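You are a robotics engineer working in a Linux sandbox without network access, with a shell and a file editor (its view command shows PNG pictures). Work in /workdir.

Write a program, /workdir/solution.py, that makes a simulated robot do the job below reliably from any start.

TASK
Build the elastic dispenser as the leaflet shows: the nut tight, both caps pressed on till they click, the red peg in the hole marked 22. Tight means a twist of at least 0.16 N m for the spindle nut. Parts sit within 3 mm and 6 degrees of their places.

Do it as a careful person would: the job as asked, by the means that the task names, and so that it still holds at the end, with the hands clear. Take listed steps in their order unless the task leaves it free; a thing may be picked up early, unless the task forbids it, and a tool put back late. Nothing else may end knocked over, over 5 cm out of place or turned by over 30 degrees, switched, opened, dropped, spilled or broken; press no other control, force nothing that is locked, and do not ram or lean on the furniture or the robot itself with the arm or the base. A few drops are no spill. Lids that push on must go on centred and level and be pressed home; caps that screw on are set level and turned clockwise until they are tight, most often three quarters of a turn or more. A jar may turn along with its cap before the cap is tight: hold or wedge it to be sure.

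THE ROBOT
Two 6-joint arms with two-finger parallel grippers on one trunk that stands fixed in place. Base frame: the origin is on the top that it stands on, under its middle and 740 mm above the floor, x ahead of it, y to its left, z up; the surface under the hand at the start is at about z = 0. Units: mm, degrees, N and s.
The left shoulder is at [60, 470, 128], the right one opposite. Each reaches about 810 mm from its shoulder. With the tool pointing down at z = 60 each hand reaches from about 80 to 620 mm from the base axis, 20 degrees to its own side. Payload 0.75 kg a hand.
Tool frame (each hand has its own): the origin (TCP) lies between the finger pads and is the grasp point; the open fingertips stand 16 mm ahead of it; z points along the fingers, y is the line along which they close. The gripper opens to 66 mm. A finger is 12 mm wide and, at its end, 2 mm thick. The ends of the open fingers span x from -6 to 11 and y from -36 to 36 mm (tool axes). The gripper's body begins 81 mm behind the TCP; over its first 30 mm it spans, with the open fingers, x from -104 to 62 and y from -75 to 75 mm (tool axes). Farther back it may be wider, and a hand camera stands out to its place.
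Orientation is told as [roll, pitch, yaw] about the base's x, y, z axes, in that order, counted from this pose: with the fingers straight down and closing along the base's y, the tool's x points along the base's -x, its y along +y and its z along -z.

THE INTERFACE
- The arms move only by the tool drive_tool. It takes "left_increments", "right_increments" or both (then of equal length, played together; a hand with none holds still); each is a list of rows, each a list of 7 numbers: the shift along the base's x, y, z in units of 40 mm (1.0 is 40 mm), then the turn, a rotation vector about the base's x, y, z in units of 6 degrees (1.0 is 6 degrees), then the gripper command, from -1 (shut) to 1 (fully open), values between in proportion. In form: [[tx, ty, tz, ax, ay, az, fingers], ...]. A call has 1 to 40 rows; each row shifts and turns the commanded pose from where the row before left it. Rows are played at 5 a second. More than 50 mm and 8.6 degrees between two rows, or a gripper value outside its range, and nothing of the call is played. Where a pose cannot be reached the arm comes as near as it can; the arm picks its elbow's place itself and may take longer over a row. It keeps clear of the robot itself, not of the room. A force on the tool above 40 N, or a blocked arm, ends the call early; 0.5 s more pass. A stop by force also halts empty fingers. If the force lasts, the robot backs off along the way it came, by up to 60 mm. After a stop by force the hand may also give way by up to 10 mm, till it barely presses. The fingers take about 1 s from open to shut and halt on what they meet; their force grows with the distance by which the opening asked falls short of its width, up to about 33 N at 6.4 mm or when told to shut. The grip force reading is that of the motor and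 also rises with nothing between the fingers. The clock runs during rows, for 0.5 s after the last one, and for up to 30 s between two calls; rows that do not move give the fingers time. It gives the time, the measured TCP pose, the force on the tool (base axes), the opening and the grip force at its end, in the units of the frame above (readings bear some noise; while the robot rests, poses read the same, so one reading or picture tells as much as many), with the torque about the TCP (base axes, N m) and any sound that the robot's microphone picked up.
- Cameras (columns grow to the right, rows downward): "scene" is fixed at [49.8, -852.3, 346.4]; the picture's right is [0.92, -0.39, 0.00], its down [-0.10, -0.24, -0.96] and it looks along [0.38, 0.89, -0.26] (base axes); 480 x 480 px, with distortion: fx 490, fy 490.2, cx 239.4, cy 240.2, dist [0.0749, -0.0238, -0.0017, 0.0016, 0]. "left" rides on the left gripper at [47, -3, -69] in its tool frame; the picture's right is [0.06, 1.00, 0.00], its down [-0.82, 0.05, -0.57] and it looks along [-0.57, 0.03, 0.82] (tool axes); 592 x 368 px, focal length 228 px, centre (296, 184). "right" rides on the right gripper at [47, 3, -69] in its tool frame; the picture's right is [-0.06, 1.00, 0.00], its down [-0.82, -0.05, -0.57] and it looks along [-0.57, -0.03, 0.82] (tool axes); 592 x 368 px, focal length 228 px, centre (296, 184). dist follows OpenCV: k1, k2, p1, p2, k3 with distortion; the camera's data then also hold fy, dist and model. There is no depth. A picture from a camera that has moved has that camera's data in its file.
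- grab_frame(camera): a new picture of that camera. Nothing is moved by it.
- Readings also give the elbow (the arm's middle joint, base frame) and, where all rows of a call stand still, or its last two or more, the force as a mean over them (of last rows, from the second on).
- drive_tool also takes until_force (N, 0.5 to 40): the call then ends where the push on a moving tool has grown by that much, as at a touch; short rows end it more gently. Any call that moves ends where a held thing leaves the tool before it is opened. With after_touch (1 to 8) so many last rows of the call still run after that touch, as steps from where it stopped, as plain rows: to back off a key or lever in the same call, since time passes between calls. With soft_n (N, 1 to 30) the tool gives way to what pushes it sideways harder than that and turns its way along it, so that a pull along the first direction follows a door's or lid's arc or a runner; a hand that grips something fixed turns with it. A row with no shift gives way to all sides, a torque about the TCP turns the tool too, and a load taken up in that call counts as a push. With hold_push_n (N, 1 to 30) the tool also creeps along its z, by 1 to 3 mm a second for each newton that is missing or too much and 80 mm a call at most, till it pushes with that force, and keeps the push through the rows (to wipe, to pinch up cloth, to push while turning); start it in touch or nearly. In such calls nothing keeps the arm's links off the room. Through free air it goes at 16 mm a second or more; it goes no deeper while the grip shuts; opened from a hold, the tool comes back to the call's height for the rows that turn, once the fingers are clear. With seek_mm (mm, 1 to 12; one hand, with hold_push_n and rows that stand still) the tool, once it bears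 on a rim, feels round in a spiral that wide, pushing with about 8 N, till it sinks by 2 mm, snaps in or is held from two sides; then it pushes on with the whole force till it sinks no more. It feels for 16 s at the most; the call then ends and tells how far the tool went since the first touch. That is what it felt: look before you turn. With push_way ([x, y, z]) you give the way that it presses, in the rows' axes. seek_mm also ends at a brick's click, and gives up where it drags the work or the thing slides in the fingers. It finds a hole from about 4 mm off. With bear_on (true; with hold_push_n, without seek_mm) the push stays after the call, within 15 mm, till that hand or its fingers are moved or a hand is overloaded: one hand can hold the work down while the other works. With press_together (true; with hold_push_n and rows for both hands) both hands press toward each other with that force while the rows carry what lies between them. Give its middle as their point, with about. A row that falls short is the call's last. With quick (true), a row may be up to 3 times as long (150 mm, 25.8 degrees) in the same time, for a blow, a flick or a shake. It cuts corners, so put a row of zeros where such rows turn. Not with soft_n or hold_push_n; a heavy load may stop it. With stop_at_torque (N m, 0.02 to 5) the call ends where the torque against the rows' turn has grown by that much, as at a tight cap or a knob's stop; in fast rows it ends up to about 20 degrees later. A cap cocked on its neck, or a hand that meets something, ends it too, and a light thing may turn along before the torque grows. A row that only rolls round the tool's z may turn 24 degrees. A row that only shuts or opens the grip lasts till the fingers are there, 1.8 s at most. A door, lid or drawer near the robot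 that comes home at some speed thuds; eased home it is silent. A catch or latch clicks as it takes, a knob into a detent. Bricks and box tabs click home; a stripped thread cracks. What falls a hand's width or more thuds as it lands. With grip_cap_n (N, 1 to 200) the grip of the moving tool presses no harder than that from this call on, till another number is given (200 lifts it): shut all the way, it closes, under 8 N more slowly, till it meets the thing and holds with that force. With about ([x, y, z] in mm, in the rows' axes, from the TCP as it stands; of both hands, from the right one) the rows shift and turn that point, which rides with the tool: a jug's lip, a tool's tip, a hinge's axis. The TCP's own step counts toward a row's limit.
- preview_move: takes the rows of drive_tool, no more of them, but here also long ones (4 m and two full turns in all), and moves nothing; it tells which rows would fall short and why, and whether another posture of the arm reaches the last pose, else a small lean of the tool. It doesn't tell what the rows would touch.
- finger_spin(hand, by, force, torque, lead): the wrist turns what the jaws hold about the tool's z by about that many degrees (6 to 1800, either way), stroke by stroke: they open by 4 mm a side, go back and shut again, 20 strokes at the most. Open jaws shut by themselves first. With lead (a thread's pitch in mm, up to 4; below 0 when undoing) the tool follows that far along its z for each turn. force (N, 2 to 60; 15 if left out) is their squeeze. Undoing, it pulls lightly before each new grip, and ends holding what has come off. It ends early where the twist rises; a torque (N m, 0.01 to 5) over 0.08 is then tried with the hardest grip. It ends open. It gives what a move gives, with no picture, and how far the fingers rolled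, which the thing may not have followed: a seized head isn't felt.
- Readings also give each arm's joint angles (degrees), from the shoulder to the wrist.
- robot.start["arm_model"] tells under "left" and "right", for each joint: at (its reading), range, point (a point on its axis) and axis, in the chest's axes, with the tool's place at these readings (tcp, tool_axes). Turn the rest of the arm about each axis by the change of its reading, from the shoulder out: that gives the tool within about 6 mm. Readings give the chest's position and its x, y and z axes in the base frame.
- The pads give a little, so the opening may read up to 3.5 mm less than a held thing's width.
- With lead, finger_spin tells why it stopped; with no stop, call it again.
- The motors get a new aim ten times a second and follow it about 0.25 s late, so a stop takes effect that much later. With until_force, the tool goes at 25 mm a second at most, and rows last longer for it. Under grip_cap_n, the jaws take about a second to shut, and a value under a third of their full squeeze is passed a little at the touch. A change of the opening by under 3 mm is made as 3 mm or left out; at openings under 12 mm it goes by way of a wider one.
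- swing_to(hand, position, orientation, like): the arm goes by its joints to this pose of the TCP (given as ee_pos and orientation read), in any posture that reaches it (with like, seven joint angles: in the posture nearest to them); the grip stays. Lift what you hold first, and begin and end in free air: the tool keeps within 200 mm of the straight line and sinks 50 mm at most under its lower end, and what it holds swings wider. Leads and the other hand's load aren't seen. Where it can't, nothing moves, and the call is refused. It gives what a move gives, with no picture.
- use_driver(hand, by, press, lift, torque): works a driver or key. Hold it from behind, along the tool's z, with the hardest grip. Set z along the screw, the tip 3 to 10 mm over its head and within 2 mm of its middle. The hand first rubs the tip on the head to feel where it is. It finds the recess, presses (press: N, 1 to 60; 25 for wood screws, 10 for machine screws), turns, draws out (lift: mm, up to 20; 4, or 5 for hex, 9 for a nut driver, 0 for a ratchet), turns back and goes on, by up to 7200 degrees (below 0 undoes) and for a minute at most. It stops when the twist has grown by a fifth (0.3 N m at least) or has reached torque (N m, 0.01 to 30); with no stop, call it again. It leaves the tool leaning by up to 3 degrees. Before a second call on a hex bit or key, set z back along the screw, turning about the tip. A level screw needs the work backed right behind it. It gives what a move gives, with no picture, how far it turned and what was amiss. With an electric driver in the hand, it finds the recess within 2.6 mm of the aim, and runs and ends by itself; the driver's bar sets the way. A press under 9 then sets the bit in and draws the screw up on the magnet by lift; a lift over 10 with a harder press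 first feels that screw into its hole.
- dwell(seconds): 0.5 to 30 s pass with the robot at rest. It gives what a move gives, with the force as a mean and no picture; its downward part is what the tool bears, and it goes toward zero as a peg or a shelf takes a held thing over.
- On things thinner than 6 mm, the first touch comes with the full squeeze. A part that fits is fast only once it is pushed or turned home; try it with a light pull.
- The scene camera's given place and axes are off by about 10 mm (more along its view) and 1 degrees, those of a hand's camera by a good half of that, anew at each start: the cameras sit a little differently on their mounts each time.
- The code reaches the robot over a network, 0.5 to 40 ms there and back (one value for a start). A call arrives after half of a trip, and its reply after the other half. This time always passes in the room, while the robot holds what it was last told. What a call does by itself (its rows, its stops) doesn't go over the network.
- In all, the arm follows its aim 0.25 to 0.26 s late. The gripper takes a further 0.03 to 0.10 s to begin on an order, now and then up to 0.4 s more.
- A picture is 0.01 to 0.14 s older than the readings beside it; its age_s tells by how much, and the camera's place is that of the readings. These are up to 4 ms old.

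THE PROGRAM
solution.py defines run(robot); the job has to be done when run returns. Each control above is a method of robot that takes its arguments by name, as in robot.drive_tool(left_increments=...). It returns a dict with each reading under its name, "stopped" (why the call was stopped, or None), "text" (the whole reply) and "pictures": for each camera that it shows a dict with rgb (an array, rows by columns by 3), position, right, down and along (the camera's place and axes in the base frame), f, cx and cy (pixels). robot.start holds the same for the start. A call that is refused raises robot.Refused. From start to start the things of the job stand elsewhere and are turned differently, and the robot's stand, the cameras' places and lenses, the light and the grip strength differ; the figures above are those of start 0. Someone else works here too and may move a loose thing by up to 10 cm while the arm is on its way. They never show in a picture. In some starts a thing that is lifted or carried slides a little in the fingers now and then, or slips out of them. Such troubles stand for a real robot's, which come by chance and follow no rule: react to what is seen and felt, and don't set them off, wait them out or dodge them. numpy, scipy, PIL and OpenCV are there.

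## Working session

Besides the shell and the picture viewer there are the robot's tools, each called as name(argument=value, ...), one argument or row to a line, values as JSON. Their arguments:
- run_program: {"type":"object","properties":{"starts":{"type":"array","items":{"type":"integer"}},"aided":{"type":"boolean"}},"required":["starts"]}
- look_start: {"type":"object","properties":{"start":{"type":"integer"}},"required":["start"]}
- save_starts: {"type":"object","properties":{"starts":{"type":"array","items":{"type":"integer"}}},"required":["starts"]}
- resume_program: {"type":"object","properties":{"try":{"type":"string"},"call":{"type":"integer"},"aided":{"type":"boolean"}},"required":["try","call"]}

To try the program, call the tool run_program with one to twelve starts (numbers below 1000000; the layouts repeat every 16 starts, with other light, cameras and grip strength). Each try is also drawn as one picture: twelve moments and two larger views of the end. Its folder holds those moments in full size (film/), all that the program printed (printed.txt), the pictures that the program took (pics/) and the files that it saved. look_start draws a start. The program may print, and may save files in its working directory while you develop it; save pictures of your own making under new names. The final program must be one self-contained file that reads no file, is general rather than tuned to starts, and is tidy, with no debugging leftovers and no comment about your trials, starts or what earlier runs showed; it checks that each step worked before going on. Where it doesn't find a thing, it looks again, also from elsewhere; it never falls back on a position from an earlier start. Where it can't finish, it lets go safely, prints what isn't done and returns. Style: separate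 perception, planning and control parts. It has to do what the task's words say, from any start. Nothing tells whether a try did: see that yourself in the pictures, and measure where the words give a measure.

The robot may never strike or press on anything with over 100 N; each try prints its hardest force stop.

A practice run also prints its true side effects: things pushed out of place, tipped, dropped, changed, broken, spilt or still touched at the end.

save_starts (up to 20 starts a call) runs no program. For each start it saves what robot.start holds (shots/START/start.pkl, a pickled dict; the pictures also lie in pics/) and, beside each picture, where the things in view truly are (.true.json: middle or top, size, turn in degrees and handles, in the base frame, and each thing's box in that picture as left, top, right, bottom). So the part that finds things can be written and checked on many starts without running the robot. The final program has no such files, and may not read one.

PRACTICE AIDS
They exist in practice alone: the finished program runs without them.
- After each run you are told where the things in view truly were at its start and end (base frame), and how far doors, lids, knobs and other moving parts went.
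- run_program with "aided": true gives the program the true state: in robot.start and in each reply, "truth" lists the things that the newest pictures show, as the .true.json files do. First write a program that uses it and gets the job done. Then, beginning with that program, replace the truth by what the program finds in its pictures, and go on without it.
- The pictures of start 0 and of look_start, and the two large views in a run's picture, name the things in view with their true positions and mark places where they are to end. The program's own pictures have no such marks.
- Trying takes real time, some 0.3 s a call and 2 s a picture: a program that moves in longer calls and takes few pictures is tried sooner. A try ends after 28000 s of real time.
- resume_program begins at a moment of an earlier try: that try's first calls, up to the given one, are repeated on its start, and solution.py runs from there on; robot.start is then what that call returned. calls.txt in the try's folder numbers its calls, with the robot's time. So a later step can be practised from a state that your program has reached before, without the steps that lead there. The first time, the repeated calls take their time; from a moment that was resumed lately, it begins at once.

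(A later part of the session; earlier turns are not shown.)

```bash
cd /workdir && cat src/70_job.py
```

```text
# ----------------------------------------------------------------------------
# Control: looking about
# ----------------------------------------------------------------------------

WORK_MIDDLE = np.array([325.0, 0.0, 25.0])
# Distance, spin, outward and sideways lean, and the aim's shift toward the arm.
CALIBRATION_LOOKS = ((260, -130, 20, -10, 30), (200, -60, 15, 20, 70), (300, 0, 35, 0, 0),
                     (240, 120, 25, 10, 40), (220, 45, 10, -20, 60))
# How far ahead, and how far to the arm's side of the base.
SURVEY_AIMS = ((470, 110), (480, 360), (320, 370), (220, 370), (220, 160), (345, 130))
# What tells one round of looks from the next: further distance, spin and shift to the side.
VARIATIONS = ((0, 0, 0), (-10, 20, -15), (15, -20, 25))


class Lookout:
    """Moves the hand cameras about and keeps the scene up to date."""

    def __init__(self, robot):
        self.calibration = Calibration()
        readings = dict(robot.start)
        self.arms = {side: Arm(robot, side, self.calibration, readings) for side in SIDES}
        self.scene, self.working, self.surveys = None, None, 0

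    def terrain(self, without=None, added=None):
        things = self.scene.things(without) + ([(added.kind.shape, added.place)] if added else [])
        return Terrain(self.scene.board, things, self.scene.loose)

    def park(self, arm):
        if self.scene is None:
            arm.move(parking(arm.chain))
        else:
            arm.travel(parking(arm.chain), self.terrain())

    def use(self, side):
        """The arm of this side, with the other one out of its way."""
        if self.working not in (None, side):
            self.park(self.arms[self.working])
        self.working = side
        return self.arms[side]

    def first_sight_of_base(self, arm):
        for shift in (0, -110, 110):
            tool = viewpoint(arm.chain, WORK_MIDDLE + (0, shift, 0), 350, -58 * arm.chain.sign, 10)
            if tool is not None:
                arm.move(tool)
                view = arm.look()
                fit = find_base(view, self.calibration.base)
                if fit is not None:
                    return view, fit.place
        raise Trouble("the base was not found")

    def calibrate(self, arm, variation):
        sign = arm.chain.sign
        view, guess = self.first_sight_of_base(arm)
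        views, middle = [view], np.r_[guess[:2, 3], BOARD_TOP + 15]
        for distance, spin, outward, sideways, nearer in CALIBRATION_LOOKS:
            aim = middle + nearer * heading(bearing(arm.chain.shoulder - middle))
            tool = viewpoint(arm.chain, aim, distance + variation[0] / 2, sign * (spin + variation[1]), outward,
                             sign * sideways)
            if tool is not None:
                arm.move(tool)
                views.append(arm.look())
        if not self.calibration.learn(views):
            raise Trouble(f"the {arm.side} hand could not be placed by its pictures")
        return views

    def scan(self, arm, variation):
        """Pictures of this arm's half of the table."""
        views, (farther, spin, shift) = [], variation
        for ahead, aside in SURVEY_AIMS:
            aim = np.array([ahead, self.calibration.base[1, 3] - arm.chain.sign * (aside + shift), 20.0])
            tool = viewpoint(arm.chain, aim, 290 + farther, spin - bearing(aim - arm.chain.shoulder))
            if tool is not None:
                if self.scene is None or views:
                    arm.move(tool)
                else:
                    arm.travel(tool, self.terrain())
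                views.append(arm.look())
        return views

    def first_survey(self, variation):
        """Learns where hands and cameras truly are, and finds the board."""
        self.calibration.forget()
        self.working, views = "left", []
        for side in ("right", "left"):
            self.calibrate(self.use(side), variation)
            scanned = self.scan(self.arms[side], variation)
            for view in best_views(scanned, self.calibration.base[:3, 3], 2, 70):
                self.calibration.learn_base(view)
            views += scanned
        for view in views:
            view.locate(self.calibration)
        board = find_board(views, self.calibration.base)
        if board is None:
            raise Trouble("the board was not found")
        for side in SIDES:
            self.calibration.greys[side][:] = board_colour([view for view in views if view.side == side], board)
        self.scene = Scene(board, self.calibration.base)
        return views

    def survey(self):
        """Looks over the whole table, each time from other places, for the base and the loose parts."""
        variation = VARIATIONS[self.surveys % len(VARIATIONS)]
        self.surveys += 1
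        if self.scene is None:
            views = self.first_survey(variation)
        else:
            sides = sorted(SIDES, key=lambda side: side != self.working)
            views = [view for side in sides for view in self.scan(self.use(side), variation)]
        if not self.scene.follow_base(views):
            raise Trouble("the base was not found")
        self.scene.take_stock(views)

    def close_looks(self, point, size):
        """Two pictures of a point from different sides, by the arm that is nearer."""
        side = min(SIDES, key=lambda side: gap(point, self.arms[side].chain.shoulder) - 60 * (side == self.working))
        arm, terrain, views = self.use(side), self.terrain(), []
        arm.asked = FULL_OPEN
        for spin, sideways in ((0, 22), (0, -12), (0, -25), (60, 10), (-60, -10), (0, 0)):
            tool = viewpoint(arm.chain, point, 160 + 0.8 * size, spin, 0, sideways * arm.chain.sign)
            if len(views) < 2 and tool is not None and terrain.rises(apply(tool, hand_points(FULL_OPEN)))[2] < -12:
                arm.travel(tool, terrain)
                views.append(arm.look())
        return views

    def inspect(self, part):
        """Looks at a loose part from near by and brings its place up to date."""
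        known = [other for other in self.scene.parts(part) if other.merit > DOUBTFUL]
        views = [view.without(known, part.kind) for view in self.close_looks(part.middle, part.kind.shape.radius)]
        others, level = self.scene.things(part), part.corners[:, 2].min()
        seen = refit(part, views, others=others)
        if seen.merit < SURE:
            near = np.linalg.norm((GRID - part.middle)[..., :2], axis=2) < 25
            seen = max(seen, identify(part.kind, views, part.middle, level, others),
                       *find_parts(part.kind, views, {level: near}, 1, others), key=lambda seen: seen.merit)
        note(f"inspect {show(seen)}", 1)  #D
        if seen.merit == 0:
            [keep(view, [(part.kind.shape, seen.place)], "miss") for view in views]  #D
            raise Trouble(f"the {part.kind.name} is not where it was")
        part.place = either_way_up(seen, views, others) if part.kind is NUT and abs(seen.lean - 90) > 60 else seen.place

    def check_seat(self, kind, seat):
        """The part that is on a seat's pin or in its hole and its height over the seat, or None and None."""
        views = self.close_looks(apply(self.scene.base, seat + kind.shape.height / 2 * UP), kind.shape.radius)
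        if not self.scene.follow_base(views):
            raise Trouble("the base is not where it was")
        for view in views:
            seen = self.scene.base_near(view, seat)
            if seen is not None:
                view.camera = self.scene.base @ inverse(seen) @ view.camera
        part = self.scene.on_seat(kind, seat, views)
        note(f"seat {part and show(part)} {part and (apply(inverse(self.scene.base), part.place[:3, 3]) - seat).round(1)}", 1)  #D
        [keep(view, [(kind.shape, (part or self.scene.seated(kind, seat)).place), (BASE, self.scene.base)], "seat") for view in views]  #D
        return part, part and part.place[2, 3] - BOARD_TOP - seat[2]


# ----------------------------------------------------------------------------
# Control: handling the parts
# ----------------------------------------------------------------------------

HOVER = 10.0
SOFT_GRIP = 10.0
DRAG_DEPTH = 9.0
LIGHT_PUSH, HARDEST_PUSH = 15.0, 31.0
THREAD_PITCH = 1.25
STROKE = 280.0
TIGHT_TWIST = 0.26


class Handler:
    """Picks parts, sets them on their seats, and makes them fast."""

    def __init__(self, lookout):
        self.lookout = lookout
        self.carried = None

    @property
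    def scene(self):
        return self.lookout.scene

    def planner(self, part):
        return Planner(self.lookout.calibration.chains, lambda added: self.lookout.terrain(part, added))

    def pick(self, arm, part, tool):
        """Takes a part with the tool at this pose; gives its pose in the tool's frame."""
        kind, grip = part.kind, pose(p=GRIP_POINT)
        width = grip_width(kind, squared_to(tool, part))
        arm.asked = pick_opening(width)
        above = part.corners[:, 2].max() + 18 - (tool @ grip)[2, 3]
        arm.travel(shifted(tool, (above + 12) * UP), self.lookout.terrain())
        arm.move(shifted(tool, above * UP), pace=8)
        view = arm.look()
        seen = refit(part, [view], (4, 4, 1, 1, 1, 3), others=self.scene.things(part))
        note(f"above {show(seen)} moved {(seen.middle - part.middle).round(1)} arm {(arm.tool - tool)[:3, 3].round(1)}", 1)  #D
        if seen.merit == 0:
            keep(view, [(kind.shape, seen.place)], "miss")  #D
            raise Trouble(f"the {kind.name} is not where it was")
        tool, part.place = shifted(tool, seen.middle - part.middle), seen.place
        if arm.lower(grip, tool @ grip, 6.0) > 4:
            raise Trouble(f"the fingers met something beside the {kind.name}")
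        held = centred(squared_to(arm.tool, part), kind)
        note(f"at grasp {(arm.tool - tool)[:3, 3].round(1)}", 1)  #D
        arm.grip(0, SOFT_GRIP if kind is WASHER else 200.0)
        note(f"width {arm.opening} force {arm.reading('finger_force')}", 1)  #D
        if not arm.holds(width):
            raise Trouble(f"the fingers missed the {kind.name}")
        self.carried = (part, held, arm.tool)
        arm.rise(25)
        return held

    def let_go(self, arm, kind, held):
        self.carried = None
        arm.grip(release_opening(grip_width(kind, held)))
        arm.rise(kind.shape.height + 15)

    def set_down(self, arm, part, held, tool):
        """Sets the held part down with the tool at about this pose."""
        kind = part.kind
        arm.travel(shifted(tool, 22 * UP), self.lookout.terrain(part), apply(held, kind.shape.corners))
        target = tool @ held
        seen = in_fingers(kind, arm.look(), held)
        if seen is not None:
            held = seen
            arm.move(shifted(target, 16 * UP) @ inverse(held), pace=6)
        arm.lower(held, target, 5.0)
        part.place = arm.tool @ held
        self.let_go(arm, kind, held)

    def hover(self, arm, part, held, seat):
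        """Holds the part level over its seat; gives its poses in the fingers and when seated.

        The third result is how far above the seat the hand has to stop.
        """
        kind, planner = part.kind, self.planner(part)
        top = max(kind.entry, planner.bare.tight[cell_of(apply(self.scene.base, seat))] - BOARD_TOP)
        over, base, yaw = top - seat[2] + HOVER, self.scene.base, None
        for attempt in range(4):
            targets = seat_poses(kind, base @ pose(p=seat), yaw)
            target = planner.put(kind, arm.side, held, targets, STEEPEST_AT_SEAT + 10, 9.0)[1]
            if target is None:
                raise Trouble(f"the {kind.name} cannot be seated as it lies in the fingers")
            short = target[2, 3] - apply(base, seat)[2]
            tool = shifted(target, (over - short) * UP) @ inverse(held)
            if attempt == 0:
                arm.travel(shifted(tool, 12 * UP), planner.bare, apply(held, kind.shape.corners))
            else:
                arm.move(shifted(tool, 8 * UP), pace=8)
            arm.move(tool, pace=6)
            view = arm.look()
            held = in_fingers(kind, view, held) if arm.holds(kind.width) else None
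            if held is None:
                keep(view, [], "miss")  #D
                raise Trouble(f"the {kind.name} is not in the fingers as it should be")
            base = self.scene.base_near(view, seat, [(kind.shape, view.tool @ held)])
            keep(view, [(kind.shape, view.tool @ held), (BASE, self.scene.base if base is None else base)], "sight")  #D
            if base is None:
                raise Trouble("the base is not where it was")
            place = view.tool @ held
            yaw = 0.0 if kind is BRIDGE else bearing((inverse(base) @ place)[:3, 0])
            aim = base @ pose(turn_z(yaw), seat)
            note(f"hover {(place - aim)[:3, 3].round(1)} lean {angle_between(place[:3, 2], UP):.1f} yaw {wrap(bearing(place[:3, 0]) - bearing(aim[:3, 0])):.1f}", 1)  #D
            if angle_between(place[:3, 2], UP) < 1.8 + 0.4 * attempt and gap(place[:3, 3], aim[:3, 3]) < 4 + attempt:
                return held, aim, short
        raise Trouble(f"the {kind.name} could not be held level")

    @staticmethod
    def enter(arm, held, aim, within):
        """Sets the held part down till it gets to the aim, a little aside after each miss; tells whether it did."""
        misses = []
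        while arm.lower(held, shifted(aim, likeliest_offset(misses)), 3.0) > within:
            misses.append((arm.tool @ held - aim)[:3, 3])
            note(f"missed {misses[-1].round(1)}", 1)  #D
            if len(misses) == 5:
                return False
            arm.rise(8)
        return True

    def insert(self, arm, part, held, seat):
        """Slides the held part onto its pin or into its hole as far as it goes lightly, and lets go."""
        kind = part.kind
        engaged = kind.entry - seat[2] - (3 if kind is NUT else 6)
        for _ in range(4):
            held, aim, short = self.hover(arm, part, held, seat)
            checkpoint(self, "hover " + kind.name, side=arm.side, part=part, held=held, aim=aim, seat=seat)  #D
            if not self.enter(arm, held, shifted(aim, engaged * UP), 1.5 if kind is NUT else 3.0):
                continue
            note(f"entered {(arm.tool @ held - aim)[:3, 3].round(1)} F{arm.reading('contact_force').round()}", 1)  #D
            arm.lower(held, shifted(aim, (engaged - 1.5 if kind is NUT else max(short, 0.7)) * UP), 5.0, gain=0.0)
            note(f"down {(arm.tool @ held - aim)[:3, 3].round(1)} F{arm.reading('contact_force').round()}", 1)  #D
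            view = arm.look()
            seen = in_fingers(kind, view, held, self.scene.things(part))
            keep(view, [(kind.shape, view.tool @ (held if seen is None else seen)), (BASE, self.scene.base)], "down")  #D
            place = None if seen is None else view.tool @ seen
            if place is not None and angle_between(place[:3, 2], UP) < 9 and (place - aim)[2, 3] < engaged + 3:
                self.let_go(arm, kind, held)
                return
            arm.rise(engaged + 12)
        raise Trouble(f"the {kind.name} would not go on")

    def bring(self, part, seat):
        """Takes a loose part to its seat, by way of other places where one grip cannot do it."""
        for _ in range(6):
            self.lookout.inspect(part)
            planner = self.planner(part)
            move = planner.plan(part, self.scene.base @ pose(p=seat))
            if move is None and not planner.all_picks(part):
                self.drag_free(part)
                continue
            if move is None:
                raise Trouble(f"there is no way to move the {part.kind.name}")
            note(f"plan {move.side} final {move.final} tilt {angle_between(move.pick[:3, 2], -UP):.0f} cost {move.cost:.1f}", 1)  #D
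            arm = self.lookout.use(move.side)
            held = self.pick(arm, part, move.pick)
            if move.final:
                self.insert(arm, part, held, seat)
                self.scene.loose.remove(part)
                return
            target = planner.put(part.kind, arm.side, held, move.targets)[1]
            if target is None:
                raise Trouble(f"the {part.kind.name} cannot be set down as it lies in the fingers")
            self.set_down(arm, part, held, target @ inverse(held))
        raise Trouble(f"the {part.kind.name} did not get to its seat")

    @staticmethod
    def push(arm, force):
        """Presses straight down, harder and harder, till it clicks or the force is reached."""
        start, free, calm, clicks = arm.tool, arm.bias, arm.load, arm.clicks
        for _ in range(40):
            if arm.clicks > clicks or arm.load > min(force + calm, HARDEST_PUSH):
                break
            fix = 0.7 * turn_of(start[:3, :3] @ arm.tool[:3, :3].T)
            shift = 0.7 * (start - arm.tool)[:3, 3] * (1, 1, 0) - 2.5 * UP
            arm.play([pose(turn(fix) @ arm.command[:3, :3], arm.command[:3, 3] + shift)])
            note(f"  push {(arm.tool - start)[:3, 3].round(1)} lean {angle_between(arm.tool[:3, 2], start[:3, 2]):.1f} F{arm.reading('contact_force').round()} clicks {arm.clicks}", 2)  #D
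        arm.rest(free)

    def touch(self, part, shift):
        """Sets the tips of shut fingers on a part's top, with room for a shift; gives their arm."""
        top = np.r_[part.middle[:2], part.corners[:, 2].max()]
        side, tool = self.planner(part).touch(top, self.lookout.working, shift)
        arm = self.lookout.use(side)
        arm.asked = FULL_OPEN
        arm.travel(shifted(tool, 32 * UP), self.lookout.terrain(added=part))
        arm.move(shifted(tool, 20 * UP), pace=8)
        seen = refit(part, [arm.look()], (2, 2, 0.5, 0.3, 0.3, 0.3), others=self.scene.things(part))
        note(f"touch {side} lean {angle_between(tool[:3, 2], -UP):.0f} {show(seen)} moved {(seen.middle - part.middle).round(1)} shift {shift.round()}", 1)  #D
        if seen.merit == 0:
            raise Trouble(f"the {part.kind.name} is not where it was")
        arm.grip(0)
        arm.lower(FINGERTIPS, shifted(tool, seen.middle - part.middle + 1.5 * UP) @ FINGERTIPS, 3.5)
        return arm

    def drag_free(self, part):
        """Draws a part that the fingers cannot get round into the open, with their tips on its top."""
        shift = self.planner(part).way_out(part)
        arm = self.touch(part, shift)
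        pressing = shifted(arm.tool, -DRAG_DEPTH * UP)
        arm.move(pressing, shifted(pressing, shift), pace=3)
        note(f"dragged to {(arm.tool @ FINGERTIPS)[:3, 3].round()} F{arm.reading('contact_force').round()}", 1)  #D
        part.place = shifted(part.place, shift / 2)
        arm.rise(30)

    def press_home(self, part, force):
        """Presses a cap or the peg down."""
        arm = self.touch(part, np.zeros(3))
        checkpoint(self, "press " + part.kind.name, side=arm.side, part=part)  #D
        self.push(arm, force)
        arm.rise(25)
        arm.grip(FULL_OPEN)

    def tighten(self, nut, seat):
        """Turns the nut down stroke by stroke, at the end in small steps, till the twist is there."""
        side, tool = self.planner(None).spinner(nut, STROKE)
        arm, held = self.lookout.use(side), inverse(tool) @ nut.place
        arm.asked = pick_opening(NUT.width)
        arm.travel(shifted(tool, 25 * UP), self.lookout.terrain(added=nut))
        foot = pose(p=held[:3, 3])
        arm.lower(foot, tool @ foot, 5.0)
        arm.rest()
        idle = []
        for _ in range(16):
            arm.spin(-STROKE / 2 - 6 - arm.chain.sign * arm.joints[5])
            arm.spin(6)
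            idle.append(arm.reading("wrist_torque")[2])
            view = arm.look()
            nut = refit(nut, [view], (2, 2, 2, 0.3, 0.3, 0.3))
            if nut.merit == 0:
                keep(view, [(NUT.shape, nut.place)], "miss")  #D
                raise Trouble("the spindle nut is not where it was")
            for _ in range(2):
                arm.nudge(foot, pose((arm.tool @ foot)[:3, :3], nut.place[:3, 3]))
            free_turn = 360 * (nut.place[2, 3] - BOARD_TOP - seat[2] - 2.2) / THREAD_PITCH
            arm.grip(0)
            note(f"stroke h {nut.place[2, 3] - BOARD_TOP - seat[2]:.1f} m{nut.merit:.2f} off {(apply(arm.tool, held[:3, 3]) - nut.place[:3, 3]).round(1)} lean {angle_between(arm.tool[:3, 2], -UP):.1f} F{arm.reading('contact_force').round()} w{arm.opening} idle {idle[-1]}", 1)  #D
            if not arm.holds(NUT.width):
                raise Trouble("the fingers missed the spindle nut")
            tight = self.stroke(arm, np.median(idle), free_turn)
            note(f"  turned off {(apply(arm.tool, held[:3, 3]) - nut.place[:3, 3]).round(1)} F{arm.reading('contact_force').round()} T{arm.reading('wrist_torque')[2]}", 1)  #D
            arm.grip(pick_opening(NUT.width))
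            if tight:
                arm.rise(30)
                return
        raise Trouble("the spindle nut did not get tight")

    @staticmethod
    def stroke(arm, idle, free_turn):
        """Turns the nut on to the end of the stroke, in small steps past free_turn; tells whether it got tight."""
        start, twists = arm.chain.sign * arm.joints[5], [0.0]
        while np.mean(twists[-3:]) < TIGHT_TWIST:
            angle, loaded = arm.chain.sign * arm.joints[5], twists[-1] > 0.09
            if angle > STROKE / 2 + (20 if loaded else -3) or len(twists) > 150:
                return False
            arm.spin(2.0 if loaded else np.clip(min(start + free_turn, STROKE / 2) - angle, 7, 35))
            twists.append(arm.reading("wrist_torque")[2] - idle)
            if twists[-1] > 0.06: note(f"  q6 {arm.joints[5]:.1f} twist {twists[-1]:.2f} w{arm.opening}", 2)  #D
        return True

    def make_safe(self):
        """Frees the working hand: what it still holds goes back to where it was taken from."""
        if self.lookout.working is not None:
            arm, carried, self.carried = self.lookout.arms[self.lookout.working], self.carried, None
            if carried is not None and arm.holds(grip_width(carried[0].kind, carried[1])):
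                self.carried = carried
                arm.rise(15)
                self.set_down(arm, *carried)
            arm.grip(min(arm.opening + 12, FULL_OPEN))
            arm.rise(30)
            arm.grip(FULL_OPEN)


# ----------------------------------------------------------------------------
# Control: the job
# ----------------------------------------------------------------------------

STEPS = [(kind, seat) for kind in LEAFLET_ORDER for seat in kind.seats]
SEATED_WITHIN, CLICKED_WITHIN = 2.2, 4.5
ATTEMPTS = 8


class Job:
    def __init__(self, robot):
        self.lookout = Lookout(robot)
        self.handler = Handler(self.lookout)

    def loose_part(self, kind, seat, attempt):
        """The part to take for a seat: an upright one that is near, and another one if that has failed."""
        scene = self.lookout.scene
        goal = apply(scene.base, seat)
        parts = sorted((part for part in scene.loose if part.kind is kind),
                       key=lambda part: (part.merit < DOUBTFUL, 3 * part.lean + gap(part.middle, goal)))
        if not parts:
            raise Trouble(f"no {kind.name} was found")
        return parts[attempt // 2 % len(parts)]

    def clicks(self):
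        return sum(arm.clicks for arm in self.lookout.arms.values())

    def do_step(self, kind, seat, attempt, clicks):
        """Brings a part to its seat, unless it is there, makes it fast and sees that it is down.

        clicks is the number of clicks that were heard before this step.
        """
        scene = self.lookout.scene
        part, height = self.lookout.check_seat(kind, seat) if attempt else (None, None)
        if part is not None:
            scene.loose = [other for other in scene.loose
                           if other.kind is not kind or gap(other.middle, part.middle) > 8]
        if part is None or (height > SEATED_WITHIN and kind not in (NUT, CAP, PEG)):
            scene.loose += [part] * (part is not None)
            self.handler.bring(part or self.loose_part(kind, seat, attempt), seat)
            part, height = self.lookout.check_seat(kind, seat)
        if part is not None and kind in (NUT, CAP, PEG):
            checkpoint(self, "fasten " + kind.name, part=part, seat=seat)  #D
            if kind is NUT:
                self.handler.tighten(part, seat)
            else:
                self.handler.press_home(part, HARDEST_PUSH if kind is CAP and self.clicks() == clicks else LIGHT_PUSH)
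            part, height = self.lookout.check_seat(kind, seat)
        clicked = kind is CAP and self.clicks() > clicks
        if part is None or height > (CLICKED_WITHIN if clicked else SEATED_WITHIN):
            raise Trouble(f"the {kind.name} is not down on its seat")
        if kind is CAP and not clicked and (attempt < 2 or height > 1):
            raise Trouble("the pin cap has not clicked")
        scene.fitted.append((kind, seat))

    def assemble(self):
        """Goes through the steps in their order; gives those that are not done."""
        for number, (kind, seat) in enumerate(STEPS):
            if self.lookout.scene and number < len(self.lookout.scene.fitted): continue  #D
            checkpoint(self, kind.name)  #D
            clicks = self.clicks()
            for attempt in range(ATTEMPTS):
                try:
                    if attempt:
                        self.handler.make_safe()
                    if attempt or self.lookout.scene is None:
                        self.lookout.survey()
                    self.do_step(kind, seat, attempt, clicks)
                    break
                except Trouble as trouble:
                    print(f"{kind.name}: {trouble}")
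                    note(f"TROUBLE {trouble}", 1)  #D
            else:
                return STEPS[number:]
        return []

    def withdraw(self):
        """Lets go and takes the hands clear."""
        for _ in range(3):
            try:
                self.handler.make_safe()
                if self.lookout.working is not None:
                    self.lookout.park(self.lookout.arms[self.lookout.working])
                return
            except Trouble as trouble:
                print(trouble)


def run(robot):
    job = Job(robot)
    left = job.assemble()
    job.withdraw()
    print("Not done: " + ", ".join(kind.name for kind, _ in left) if left else "The dispenser is built.")
```

run_program(
  starts=[233,336,313,355,358,342,335,343],
)

```text
start 233: the program ran to its end; ended at 1455 s after 809 calls; force stops 0; side effects: none; picture: runs/042_start233/film.png
truly, at the start (base frame, mm): dispenser base middle [352.0, 53.0, 49.0], turned -86.0 degrees; brake washer middle [499.0, 154.0, 23.0], turned -91.0 degrees; reel turntable middle [180.0, 239.0, 30.0], turned 82.0 degrees; elastic roll middle [382.0, 317.0, 29.0], turned -24.0 degrees; reel cover middle [456.0, -335.0, 22.0], turned 108.0 degrees; guide roller middle [529.0, 80.0, 24.0], turned -172.0 degrees; guide roller middle [496.0, 42.0, 24.0], turned -91.0 degrees; guide roller middle [472.0, -51.0, 24.0], turned 124.0 degrees; bridge plate middle [255.0, -232.0, 27.0], turned -91.0 degrees; length peg middle [519.0, -160.0, 30.0], turned 47.0 degrees; spindle nut middle [348.0, -179.0, 20.0], turned -91.0 degrees; pin cap middle [308.0, -337.0, 21.0], turned -42.0 degrees; pin cap middle [348.0, -319.0, 21.0], turned -14.0 degrees; dispenser kit board middle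 [482.0, 19.0, 14.0], turned -91.0 degrees; dispenser leaflet middle [666.0, 15.0, 145.0], turned -91.0 degrees; teal scrunchie middle [235.0, -408.0, 14.0], its own corners [[222.0, -383.0, 15.0], [211.0, -425.0, 13.0], [255.0, -428.0, 13.0], [248.0, -382.0, 14.0]], 71% lying open
truly, at the end (base frame, mm): dispenser base middle [351.0, 53.0, 49.0], turned -86.0 degrees; reel turntable middle [363.0, 145.0, 52.0], turned 46.0 degrees; elastic roll middle [363.0, 144.0, 53.0], turned -49.0 degrees; reel cover middle [363.0, 144.0, 59.0], turned 113.0 degrees; guide roller middle [371.0, -50.0, 38.0], turned 132.0 degrees; guide roller middle [391.0, -19.0, 38.0], turned -118.0 degrees; guide roller middle [366.0, 9.0, 38.0], turned -173.0 degrees; bridge plate middle [380.0, -19.0, 53.0], turned -86.0 degrees; length peg middle [305.0, -35.0, 45.0], turned 51.0 degrees; spindle nut middle [363.0, 144.0, 83.0], turned -82.0 degrees; pin cap middle [371.0, -50.0, 65.0], turned -18.0 degrees; pin cap middle [366.0, 9.0, 65.0], turned 11.0 degrees; teal scrunchie middle [235.0, -408.0, 14.0], its own corners [[222.0, -383.0, 15.0], [211.0, -425.0, 13.0], [255.0, -428.0, 13.0], [248.0, -382.0, 14.0]], 71% lying open; brown hair claw middle [235.0, -492.0, 19.0], turned -82.0 degrees; small dish middle [235.0, -450.0, 5.0], turned -90.0 degrees; red scrunchie middle [360.0, 464.0, 14.0], its own corners [[337.0, 480.0, 14.0], [340.0, 444.0, 13.0], [384.0, 446.0, 13.0], [383.0, 480.0, 14.0]], 71% lying open
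END left 0

start 336: the program ran to its end; ended at 1594 s after 892 calls; force stops 0; side effects: none; picture: runs/042_start336/film.png
truly, at the start (base frame, mm): dispenser base middle [354.0, 21.0, 49.0], turned -90.0 degrees; brake washer middle [494.0, 156.0, 23.0], turned -90.0 degrees; reel turntable middle [203.0, 261.0, 33.0], turned 77.0 degrees; elastic roll middle [498.0, 324.0, 29.0], turned -114.0 degrees; reel cover middle [456.0, -335.0, 22.0], turned 14.0 degrees; guide roller middle [486.0, -175.0, 24.0], turned -4.0 degrees; guide roller middle [426.0, 208.0, 24.0], turned -87.0 degrees; guide roller middle [478.0, -132.0, 24.0], turned -94.0 degrees; bridge plate middle [255.0, -233.0, 27.0], turned -90.0 degrees; length peg middle [529.0, 70.0, 30.0], turned -141.0 degrees; spindle nut middle [378.0, -206.0, 20.0], turned -179.0 degrees; pin cap middle [312.0, -338.0, 21.0], turned 111.0 degrees; pin cap middle [320.0, -242.0, 21.0], turned -32.0 degrees; ribbon reel middle [450.0, 464.0, 15.0], turned -90.0 degrees; red scrunchie middle [360.0, 464.0, 14.0], its own corners [[337.0, 480.0, 14.0], [340.0, 444.0, 13.0], [384.0, 446.0, 13.0], [383.0, 480.0, 14.0]], 71% lying open; order tray middle [405.0, 505.0, 6.0], turned -90.0 degrees
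truly, at the end (base frame, mm): dispenser base middle [353.0, 21.0, 49.0], turned -90.0 degrees; reel turntable middle [371.0, 112.0, 52.0], turned 64.0 degrees; elastic roll middle [371.0, 111.0, 53.0], turned -143.0 degrees; reel cover middle [371.0, 112.0, 59.0], turned 15.0 degrees; guide roller middle [387.0, -54.0, 38.0], turned 67.0 degrees; guide roller middle [365.0, -84.0, 38.0], turned -124.0 degrees; guide roller middle [365.0, -23.0, 38.0], turned -77.0 degrees; bridge plate middle [376.0, -54.0, 53.0], turned -90.0 degrees; length peg middle [300.0, -63.0, 45.0], turned -169.0 degrees; spindle nut middle [371.0, 111.0, 83.0], turned -170.0 degrees; pin cap middle [365.0, -84.0, 65.0], turned 132.0 degrees; pin cap middle [365.0, -24.0, 65.0], turned -21.0 degrees; teal scrunchie middle [235.0, -408.0, 14.0], its own corners [[222.0, -383.0, 15.0], [211.0, -425.0, 13.0], [255.0, -428.0, 13.0], [248.0, -382.0, 14.0]], 71% lying open; brown hair claw middle [235.0, -492.0, 19.0], turned -82.0 degrees; small dish middle [235.0, -450.0, 5.0], turned -90.0 degrees; red scrunchie middle [360.0, 464.0, 14.0], its own corners [[337.0, 480.0, 14.0], [340.0, 444.0, 13.0], [384.0, 446.0, 13.0], [383.0, 480.0, 14.0]], 71% lying open
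turntable: the turntable is not where it was
END left 0

start 313: the program ran to its end; ended at 1613 s after 876 calls; force stops 0; side effects: none; picture: runs/042_start313/film.png
truly, at the start (base frame, mm): dispenser base middle [352.0, 53.0, 49.0], turned -86.0 degrees; brake washer middle [499.0, 154.0, 23.0], turned -91.0 degrees; elastic roll middle [382.0, 317.0, 29.0], turned -24.0 degrees; reel cover middle [456.0, -335.0, 22.0], turned 108.0 degrees; guide roller middle [529.0, 80.0, 24.0], turned -172.0 degrees; guide roller middle [496.0, 42.0, 24.0], turned -91.0 degrees; guide roller middle [472.0, -51.0, 24.0], turned 124.0 degrees; bridge plate middle [255.0, -232.0, 27.0], turned -91.0 degrees; length peg middle [519.0, -160.0, 30.0], turned 47.0 degrees; spindle nut middle [348.0, -179.0, 20.0], turned -91.0 degrees; pin cap middle [308.0, -337.0, 21.0], turned -42.0 degrees; pin cap middle [348.0, -319.0, 21.0], turned -14.0 degrees; dispenser kit board middle [482.0, 19.0, 14.0], turned -91.0 degrees; dispenser leaflet middle [666.0, 16.0, 145.0], turned -91.0 degrees; teal scrunchie middle [235.0, -408.0, 14.0], its own corners [[223.0, -383.0, 15.0], [211.0, -425.0, 13.0], [255.0, -428.0, 13.0], [248.0, -382.0, 14.0]], 71% lying open; red scrunchie middle [360.0, 464.0, 14.0], its own corners [[337.0, 480.0, 14.0], [340.0, 444.0, 13.0], [384.0, 447.0, 13.0], [383.0, 480.0, 14.0]], 71% lying open
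truly, at the end (base frame, mm): dispenser base middle [350.0, 54.0, 49.0], turned -85.0 degrees; reel turntable middle [361.0, 145.0, 52.0], turned -74.0 degrees; elastic roll middle [360.0, 146.0, 53.0], turned -38.0 degrees; reel cover middle [360.0, 145.0, 59.0], turned 113.0 degrees; guide roller middle [370.0, -50.0, 38.0], turned 124.0 degrees; guide roller middle [366.0, 10.0, 38.0], turned 79.0 degrees; bridge plate middle [379.0, -19.0, 53.0], turned -86.0 degrees; length peg middle [305.0, -35.0, 45.0], turned 91.0 degrees; pin cap middle [371.0, -50.0, 65.0], turned -16.0 degrees; pin cap middle [366.0, 10.0, 65.0], turned 22.0 degrees; teal scrunchie middle [235.0, -408.0, 14.0], its own corners [[223.0, -383.0, 15.0], [211.0, -425.0, 13.0], [255.0, -428.0, 13.0], [248.0, -382.0, 14.0]], 71% lying open; small dish middle [235.0, -450.0, 5.0], turned -90.0 degrees; brown hair claw middle [235.0, -492.0, 19.0], turned -82.0 degrees; red scrunchie middle [360.0, 464.0, 14.0], its own corners [[337.0, 480.0, 14.0], [340.0, 444.0, 13.0], [384.0, 447.0, 13.0], [383.0, 480.0, 14.0]], 71% lying open; pink hair claw middle [360.0, 546.0, 19.0], turned -90.0 degrees; order tray middle [405.0, 505.0, 6.0], turned -90.0 degrees
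guide roller: the right arm was stopped: stopped in row 5 (right hand): the held thing left the tool; the commanded pose is now the measured one
END left 0

start 355: the program ran to its end; ended at 1484 s after 830 calls; force stops 0; side effects: none; picture: runs/042_start355/film.png
truly, at the start (base frame, mm): dispenser base middle [360.0, 80.0, 49.0], turned -90.0 degrees; brake washer middle [500.0, 215.0, 23.0], turned -90.0 degrees; reel turntable middle [179.0, 309.0, 30.0], turned -109.0 degrees; elastic roll middle [414.0, 422.0, 29.0], turned 4.0 degrees; reel cover middle [476.0, -252.0, 22.0], turned -25.0 degrees; guide roller middle [468.0, 268.0, 24.0], turned 159.0 degrees; guide roller middle [409.0, 296.0, 24.0], turned 36.0 degrees; guide roller middle [532.0, 49.0, 24.0], turned 163.0 degrees; bridge plate middle [263.0, -175.0, 27.0], turned -90.0 degrees; length peg middle [457.0, 169.0, 30.0], turned 113.0 degrees; spindle nut middle [323.0, -302.0, 8.0], turned -170.0 degrees; pin cap middle [348.0, -131.0, 21.0], turned 21.0 degrees; pin cap middle [383.0, -227.0, 21.0], turned -113.0 degrees; satin scarf middle [483.0, -466.0, 19.0], its own corners [[442.0, -400.0, 0.0], [405.0, -533.0, 0.0], [609.0, -585.0, 5.0], [561.0, -356.0, 0.0]], 33% lying open; brown hair claw middle [235.0, -442.0, 19.0], turned -82.0 degrees; small dish middle [235.0, -400.0, 5.0], turned -90.0 degrees
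truly, at the end (base frame, mm): dispenser base middle [360.0, 80.0, 49.0], turned -90.0 degrees; reel turntable middle [378.0, 170.0, 52.0], turned -69.0 degrees; elastic roll middle [377.0, 170.0, 53.0], turned -24.0 degrees; reel cover middle [377.0, 169.0, 59.0], turned -25.0 degrees; guide roller middle [372.0, -25.0, 38.0], turned -32.0 degrees; guide roller middle [372.0, 35.0, 38.0], turned 162.0 degrees; bridge plate middle [384.0, 6.0, 53.0], turned -90.0 degrees; length peg middle [307.0, -5.0, 45.0], turned 83.0 degrees; spindle nut middle [378.0, 170.0, 83.0], turned -123.0 degrees; pin cap middle [372.0, 35.0, 65.0], turned 32.0 degrees; pin cap middle [372.0, -25.0, 66.0], turned -103.0 degrees; brown hair claw middle [235.0, -442.0, 19.0], turned -82.0 degrees; teal scrunchie middle [235.0, -358.0, 14.0], its own corners [[223.0, -333.0, 15.0], [211.0, -375.0, 13.0], [255.0, -378.0, 13.0], [248.0, -332.0, 14.0]], 71% lying open; small dish middle [235.0, -400.0, 5.0], turned -90.0 degrees; red scrunchie middle [360.0, 514.0, 14.0], its own corners [[337.0, 530.0, 14.0], [340.0, 494.0, 13.0], [384.0, 497.0, 13.0], [383.0, 530.0, 14.0]], 71% lying open; pink hair claw middle [360.0, 596.0, 19.0], turned -90.0 degrees
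END left 0

start 358: the program ran to its end; ended at 1462 s after 825 calls; force stops 0; side effects: none; picture: runs/042_start358/film.png
truly, at the start (base frame, mm): dispenser base middle [355.0, 30.0, 49.0], turned -91.0 degrees; brake washer middle [498.0, 162.0, 23.0], turned -91.0 degrees; reel turntable middle [285.0, 287.0, 33.0], turned -91.0 degrees; elastic roll middle [487.0, 366.0, 29.0], turned -170.0 degrees; reel cover middle [421.0, -341.0, 20.0], turned 80.0 degrees; guide roller middle [511.0, 48.0, 24.0], turned -127.0 degrees; guide roller middle [525.0, -119.0, 24.0], turned 17.0 degrees; guide roller middle [490.0, -48.0, 24.0], turned 45.0 degrees; bridge plate middle [252.0, -223.0, 27.0], turned -91.0 degrees; length peg middle [459.0, -103.0, 30.0], turned 153.0 degrees; spindle nut middle [358.0, -168.0, 20.0], turned 56.0 degrees; pin cap middle [312.0, -239.0, 21.0], turned -79.0 degrees; pin cap middle [307.0, -201.0, 21.0], turned 164.0 degrees; dispenser kit board middle [480.0, 28.0, 14.0], turned -91.0 degrees; red scrunchie middle [360.0, 464.0, 14.0], its own corners [[337.0, 480.0, 14.0], [340.0, 444.0, 13.0], [384.0, 446.0, 13.0], [383.0, 480.0, 14.0]], 71% lying open; teal scrunchie middle [235.0, -408.0, 14.0], its own corners [[222.0, -383.0, 15.0], [211.0, -425.0, 13.0], [255.0, -428.0, 13.0], [248.0, -382.0, 14.0]], 71% lying open
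truly, at the end (base frame, mm): dispenser base middle [349.0, 34.0, 49.0], turned -89.0 degrees; reel turntable middle [364.0, 124.0, 52.0], turned -100.0 degrees; elastic roll middle [364.0, 124.0, 53.0], turned 152.0 degrees; reel cover middle [364.0, 123.0, 59.0], turned 22.0 degrees; guide roller middle [384.0, -40.0, 38.0], turned -146.0 degrees; guide roller middle [363.0, -71.0, 38.0], turned 76.0 degrees; guide roller middle [362.0, -11.0, 38.0], turned -23.0 degrees; bridge plate middle [373.0, -41.0, 53.0], turned -88.0 degrees; length peg middle [298.0, -52.0, 45.0], turned 163.0 degrees; spindle nut middle [364.0, 124.0, 83.0], turned 72.0 degrees; pin cap middle [363.0, -71.0, 65.0], turned -66.0 degrees; pin cap middle [362.0, -11.0, 65.0], turned 166.0 degrees; teal scrunchie middle [235.0, -408.0, 14.0], its own corners [[222.0, -383.0, 15.0], [211.0, -425.0, 13.0], [255.0, -428.0, 13.0], [248.0, -382.0, 14.0]], 71% lying open; brown hair claw middle [235.0, -492.0, 19.0], turned -82.0 degrees; small dish middle [235.0, -450.0, 5.0], turned -90.0 degrees; red scrunchie middle [360.0, 464.0, 14.0], its own corners [[337.0, 480.0, 14.0], [340.0, 444.0, 13.0], [384.0, 446.0, 13.0], [383.0, 480.0, 14.0]], 71% lying open
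END left 0

start 342: the program ran to its end; ended at 1382 s after 801 calls; force stops 0; side effects: none; picture: runs/042_start342/film.png
truly, at the start (base frame, mm): dispenser base middle [355.0, 30.0, 49.0], turned -91.0 degrees; brake washer middle [498.0, 162.0, 23.0], turned -91.0 degrees; reel turntable middle [285.0, 287.0, 33.0], turned -91.0 degrees; elastic roll middle [487.0, 366.0, 29.0], turned -170.0 degrees; reel cover middle [421.0, -341.0, 20.0], turned 80.0 degrees; guide roller middle [511.0, 48.0, 24.0], turned -127.0 degrees; guide roller middle [525.0, -119.0, 24.0], turned 17.0 degrees; guide roller middle [490.0, -48.0, 24.0], turned 45.0 degrees; bridge plate middle [252.0, -223.0, 27.0], turned -91.0 degrees; length peg middle [459.0, -103.0, 30.0], turned 153.0 degrees; spindle nut middle [358.0, -168.0, 20.0], turned 56.0 degrees; pin cap middle [312.0, -239.0, 21.0], turned -79.0 degrees; pin cap middle [307.0, -201.0, 21.0], turned 164.0 degrees; dispenser kit board middle [480.0, 28.0, 14.0], turned -91.0 degrees; red scrunchie middle [360.0, 464.0, 14.0], its own corners [[337.0, 480.0, 14.0], [340.0, 444.0, 13.0], [384.0, 446.0, 13.0], [383.0, 480.0, 14.0]], 71% lying open; dispenser leaflet middle [664.0, 23.0, 145.0], turned -91.0 degrees
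truly, at the end (base frame, mm): dispenser base middle [353.0, 31.0, 49.0], turned -91.0 degrees; reel turntable middle [372.0, 121.0, 52.0], turned -102.0 degrees; elastic roll middle [372.0, 121.0, 53.0], turned 150.0 degrees; reel cover middle [372.0, 121.0, 59.0], turned -130.0 degrees; guide roller middle [387.0, -44.0, 38.0], turned -147.0 degrees; guide roller middle [364.0, -74.0, 38.0], turned 70.0 degrees; guide roller middle [365.0, -14.0, 38.0], turned 65.0 degrees; bridge plate middle [375.0, -44.0, 53.0], turned -91.0 degrees; length peg middle [300.0, -53.0, 45.0], turned 174.0 degrees; spindle nut middle [373.0, 121.0, 83.0], turned 52.0 degrees; pin cap middle [364.0, -74.0, 65.0], turned -67.0 degrees; pin cap middle [365.0, -14.0, 66.0], turned 173.0 degrees; teal scrunchie middle [235.0, -408.0, 14.0], its own corners [[222.0, -383.0, 15.0], [211.0, -425.0, 13.0], [255.0, -428.0, 13.0], [248.0, -382.0, 14.0]], 71% lying open; brown hair claw middle [235.0, -492.0, 19.0], turned -82.0 degrees; small dish middle [235.0, -450.0, 5.0], turned -90.0 degrees; red scrunchie middle [360.0, 464.0, 14.0], its own corners [[337.0, 480.0, 14.0], [340.0, 444.0, 13.0], [384.0, 446.0, 13.0], [383.0, 480.0, 14.0]], 71% lying open
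END left 0

start 335: the program ran to its end; ended at 1557 s after 851 calls; force stops 0; side effects: none; picture: runs/042_start335/film.png
truly, at the start (base frame, mm): dispenser base middle [356.0, -30.0, 49.0], turned -91.0 degrees; brake washer middle [499.0, 102.0, 23.0], turned -91.0 degrees; reel turntable middle [279.0, 270.0, 33.0], turned -79.0 degrees; elastic roll middle [416.0, 261.0, 29.0], turned -80.0 degrees; reel cover middle [431.0, -320.0, 22.0], turned 91.0 degrees; guide roller middle [413.0, 147.0, 24.0], turned 89.0 degrees; guide roller middle [401.0, -225.0, 24.0], turned -26.0 degrees; guide roller middle [522.0, -126.0, 24.0], turned -7.0 degrees; bridge plate middle [253.0, -282.0, 27.0], turned -91.0 degrees; length peg middle [494.0, -233.0, 30.0], turned 17.0 degrees; spindle nut middle [326.0, -279.0, 20.0], turned 33.0 degrees; pin cap middle [315.0, -400.0, 9.0], turned 37.0 degrees; pin cap middle [325.0, -365.0, 21.0], turned -18.0 degrees; dispenser kit board middle [481.0, -32.0, 14.0], turned -91.0 degrees; teal scrunchie middle [235.0, -458.0, 14.0], its own corners [[222.0, -433.0, 15.0], [211.0, -475.0, 13.0], [255.0, -478.0, 13.0], [248.0, -432.0, 14.0]], 71% lying open; small dish middle [235.0, -500.0, 5.0], turned -90.0 degrees
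truly, at the end (base frame, mm): dispenser base middle [352.0, -27.0, 49.0], turned -90.0 degrees; reel turntable middle [370.0, 63.0, 52.0], turned -90.0 degrees; elastic roll middle [369.0, 63.0, 53.0], turned -102.0 degrees; reel cover middle [369.0, 63.0, 59.0], turned 74.0 degrees; guide roller middle [365.0, -133.0, 38.0], turned 117.0 degrees; guide roller middle [364.0, -73.0, 38.0], turned 23.0 degrees; bridge plate middle [375.0, -102.0, 53.0], turned -90.0 degrees; length peg middle [300.0, -113.0, 45.0], turned 52.0 degrees; spindle nut middle [370.0, 63.0, 83.0], turned -2.0 degrees; pin cap middle [364.0, -132.0, 65.0], turned -4.0 degrees; pin cap middle [364.0, -72.0, 65.0], turned -50.0 degrees; teal scrunchie middle [235.0, -458.0, 14.0], its own corners [[222.0, -433.0, 15.0], [211.0, -475.0, 13.0], [255.0, -478.0, 13.0], [248.0, -432.0, 14.0]], 71% lying open; small dish middle [235.0, -500.0, 5.0], turned -90.0 degrees; brown hair claw middle [235.0, -542.0, 19.0], turned -82.0 degrees; red scrunchie middle [360.0, 414.0, 14.0], its own corners [[337.0, 430.0, 14.0], [340.0, 394.0, 13.0], [384.0, 396.0, 13.0], [383.0, 430.0, 14.0]], 71% lying open; pink hair claw middle [360.0, 496.0, 19.0], turned -90.0 degrees
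pin cap: the pin cap is not where it was
END left 0

start 343: the program ran to its end; ended at 1674 s after 888 calls; force stops 0; side effects: none; picture: runs/042_start343/film.png
truly, at the start (base frame, mm): dispenser base middle [329.0, 16.0, 49.0], turned 91.0 degrees; brake washer middle [480.0, 161.0, 23.0], turned -88.0 degrees; reel turntable middle [233.0, 268.0, 33.0], turned 111.0 degrees; elastic roll middle [382.0, 358.0, 29.0], turned 20.0 degrees; reel cover middle [446.0, -299.0, 22.0], turned -151.0 degrees; guide roller middle [402.0, 213.0, 24.0], turned 45.0 degrees; guide roller middle [485.0, 243.0, 24.0], turned -84.0 degrees; guide roller middle [526.0, -23.0, 24.0], turned 20.0 degrees; bridge plate middle [260.0, -239.0, 27.0], turned -88.0 degrees; length peg middle [533.0, -179.0, 30.0], turned -162.0 degrees; spindle nut middle [350.0, -180.0, 20.0], turned -88.0 degrees; pin cap middle [348.0, -336.0, 21.0], turned -95.0 degrees; pin cap middle [310.0, -315.0, 21.0], turned -131.0 degrees; dispenser kit board middle [471.0, 25.0, 14.0], turned -88.0 degrees; red scrunchie middle [360.0, 464.0, 14.0], its own corners [[337.0, 480.0, 14.0], [340.0, 444.0, 13.0], [384.0, 446.0, 13.0], [383.0, 480.0, 14.0]], 71% lying open; teal scrunchie middle [235.0, -408.0, 14.0], its own corners [[222.0, -383.0, 15.0], [211.0, -425.0, 13.0], [255.0, -428.0, 13.0], [248.0, -382.0, 14.0]], 71% lying open
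truly, at the end (base frame, mm): dispenser base middle [329.0, 16.0, 49.0], turned 91.0 degrees; reel turntable middle [313.0, -74.0, 52.0], turned 44.0 degrees; elastic roll middle [313.0, -74.0, 53.0], turned -79.0 degrees; reel cover middle [314.0, -74.0, 59.0], turned -109.0 degrees; guide roller middle [316.0, 60.0, 38.0], turned 26.0 degrees; guide roller middle [293.0, 90.0, 38.0], turned -148.0 degrees; bridge plate middle [305.0, 90.0, 53.0], turned 91.0 degrees; length peg middle [381.0, 102.0, 45.0], turned -169.0 degrees; spindle nut middle [313.0, -74.0, 83.0], turned -69.0 degrees; pin cap middle [315.0, 121.0, 65.0], turned -77.0 degrees; pin cap middle [316.0, 61.0, 65.0], turned -1.0 degrees; teal scrunchie middle [235.0, -408.0, 14.0], its own corners [[222.0, -383.0, 15.0], [211.0, -425.0, 13.0], [255.0, -428.0, 13.0], [248.0, -382.0, 14.0]], 71% lying open; brown hair claw middle [235.0, -492.0, 19.0], turned -82.0 degrees; small dish middle [235.0, -450.0, 5.0], turned -90.0 degrees; red scrunchie middle [360.0, 464.0, 14.0], its own corners [[337.0, 480.0, 14.0], [340.0, 444.0, 13.0], [384.0, 446.0, 13.0], [383.0, 480.0, 14.0]], 71% lying open; pink hair claw middle [360.0, 546.0, 19.0], turned -90.0 degrees
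brake washer: neither arm reaches the place
guide roller: the guide roller is not where it was
END left 0
```

```bash
cd /workdir && ls runs/042_start313 | head -30 && cat tmp/sm.py && python tmp/sm.py 042 2>&1 | tail -80
```

```text
calls.txt
cp0000.pkl
cp0065.pkl
cp0091.pkl
cp0110.pkl
cp0134.pkl
cp0151.pkl
cp0175.pkl
cp0218.pkl
cp0241.pkl
cp0285.pkl
cp0298.pkl
cp0519.pkl
cp0586.pkl
cp0606.pkl
cp0624.pkl
cp0646.pkl
cp0664.pkl
cp0684.pkl
cp0699.pkl
cp0713.pkl
cp0730.pkl
cp0744.pkl
cp0754.pkl
cp0763.pkl
cp0781.pkl
cp0794.pkl
cp0804.pkl
cp0813.pkl
cp0830.pkl
import sys,re,glob
for d in sorted(sum((glob.glob(f'/workdir/runs/{a}*') for a in sys.argv[1:]),[])):
    L=open(d+'/dbg.txt').read().splitlines()
    tw=[float(re.search(r'twist (\S+)',l)[1]) for l in L if ' q6 ' in l][-3:]
    seats=[(m[1],float(m[2]),float(m[3])) for l in L for m in [re.search(r'seat (\w+)\[.*m(\S+) \[.* (\S+?) *\]$',l)] if m]
    last={}
    for k,m,h in seats: last[k]=h
    f=lambda pat:[float(m[1]) for l in L for m in [re.search(pat,l)] if m]
    big=max([abs(float(x)) for l in L for m in [re.search(r'F\[(.*?)\]',l)] if m for x in m[1].split()])
    print(d.split('/')[-1],'twist',tw,'snaps',sum('snap' in l for l in L),'sounds',set(re.findall(r"heard: (\w+)",' '.join(L)))-{'snap'},'miss',sum(' missed' in l for l in L),'hov',sum(' hover [' in l for l in L),'relay',sum('final False' in l for l in L),
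      f"| minmerit seat {min(m for k,m,h in seats):.2f} insp {min([x for x in f(r'inspect .*m(\S+)$') if x>0]):.2f} above {min([x for x in f(r'above .*m(\S+) moved') if x>0]):.2f} fing {min(f(r'in fingers s(\S+)')):.2f} base {min(f(r'base near s(\S+)')):.2f} | h {max(last.values()):.1f} F{big:.0f} cpu {f(r'cpu (\d+)')[-1]:.0f}")
    for l in L:
        if 'TROUBLE' in l: print('     ',l[:110])
042_start233 twist [0.2, 0.31, 0.31] snaps 2 sounds set() miss 0 hov 12 relay 2 | minmerit seat 0.74 insp 0.79 above 0.81 fing 0.80 base 0.71 | h 0.5 F20 cpu 216
042_start313 twist [0.25, 0.28, 0.28] snaps 2 sounds set() miss 0 hov 12 relay 2 | minmerit seat 0.63 insp 0.85 above 0.84 fing 0.81 base 0.72 | h -0.2 F23 cpu 218
      536 TROUBLE the right arm was stopped: stopped in row 5 (right hand): the held thing left the tool; the comman
042_start335 twist [0.26, 0.27, 0.28] snaps 2 sounds set() miss 0 hov 16 relay 1 | minmerit seat 0.61 insp 0.86 above 0.78 fing 0.79 base 0.62 | h 0.2 F20 cpu 183
      704 TROUBLE the pin cap is not where it was
042_start336 twist [0.27, 0.28, 0.3] snaps 2 sounds set() miss 0 hov 15 relay 3 | minmerit seat 0.66 insp 0.86 above 0.85 fing 0.77 base 0.78 | h 0.1 F16 cpu 211
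      103 TROUBLE the turntable is not where it was
042_start342 twist [0.26, 0.27, 0.29] snaps 2 sounds set() miss 0 hov 13 relay 1 | minmerit seat 0.68 insp 0.80 above 0.86 fing 0.75 base 0.64 | h 0.0 F18 cpu 159
042_start343 twist [0.25, 0.28, 0.3] snaps 2 sounds set() miss 1 hov 14 relay 1 | minmerit seat 0.56 insp 0.83 above 0.80 fing 0.71 base 0.72 | h 0.4 F24 cpu 239
      55 TROUBLE neither arm reaches the place
      583 TROUBLE the guide roller is not where it was
042_start355 twist [0.25, 0.28, 0.25] snaps 2 sounds set() miss 0 hov 13 relay 2 | minmerit seat 0.58 insp 0.83 above 0.85 fing 0.76 base 0.80 | h 1.1 F19 cpu 164
042_start358 twist [0.23, 0.28, 0.28] snaps 2 sounds set() miss 0 hov 15 relay 2 | minmerit seat 0.63 insp 0.86 above 0.82 fing 0.76 base 0.68 | h 0.6 F20 cpu 168
```

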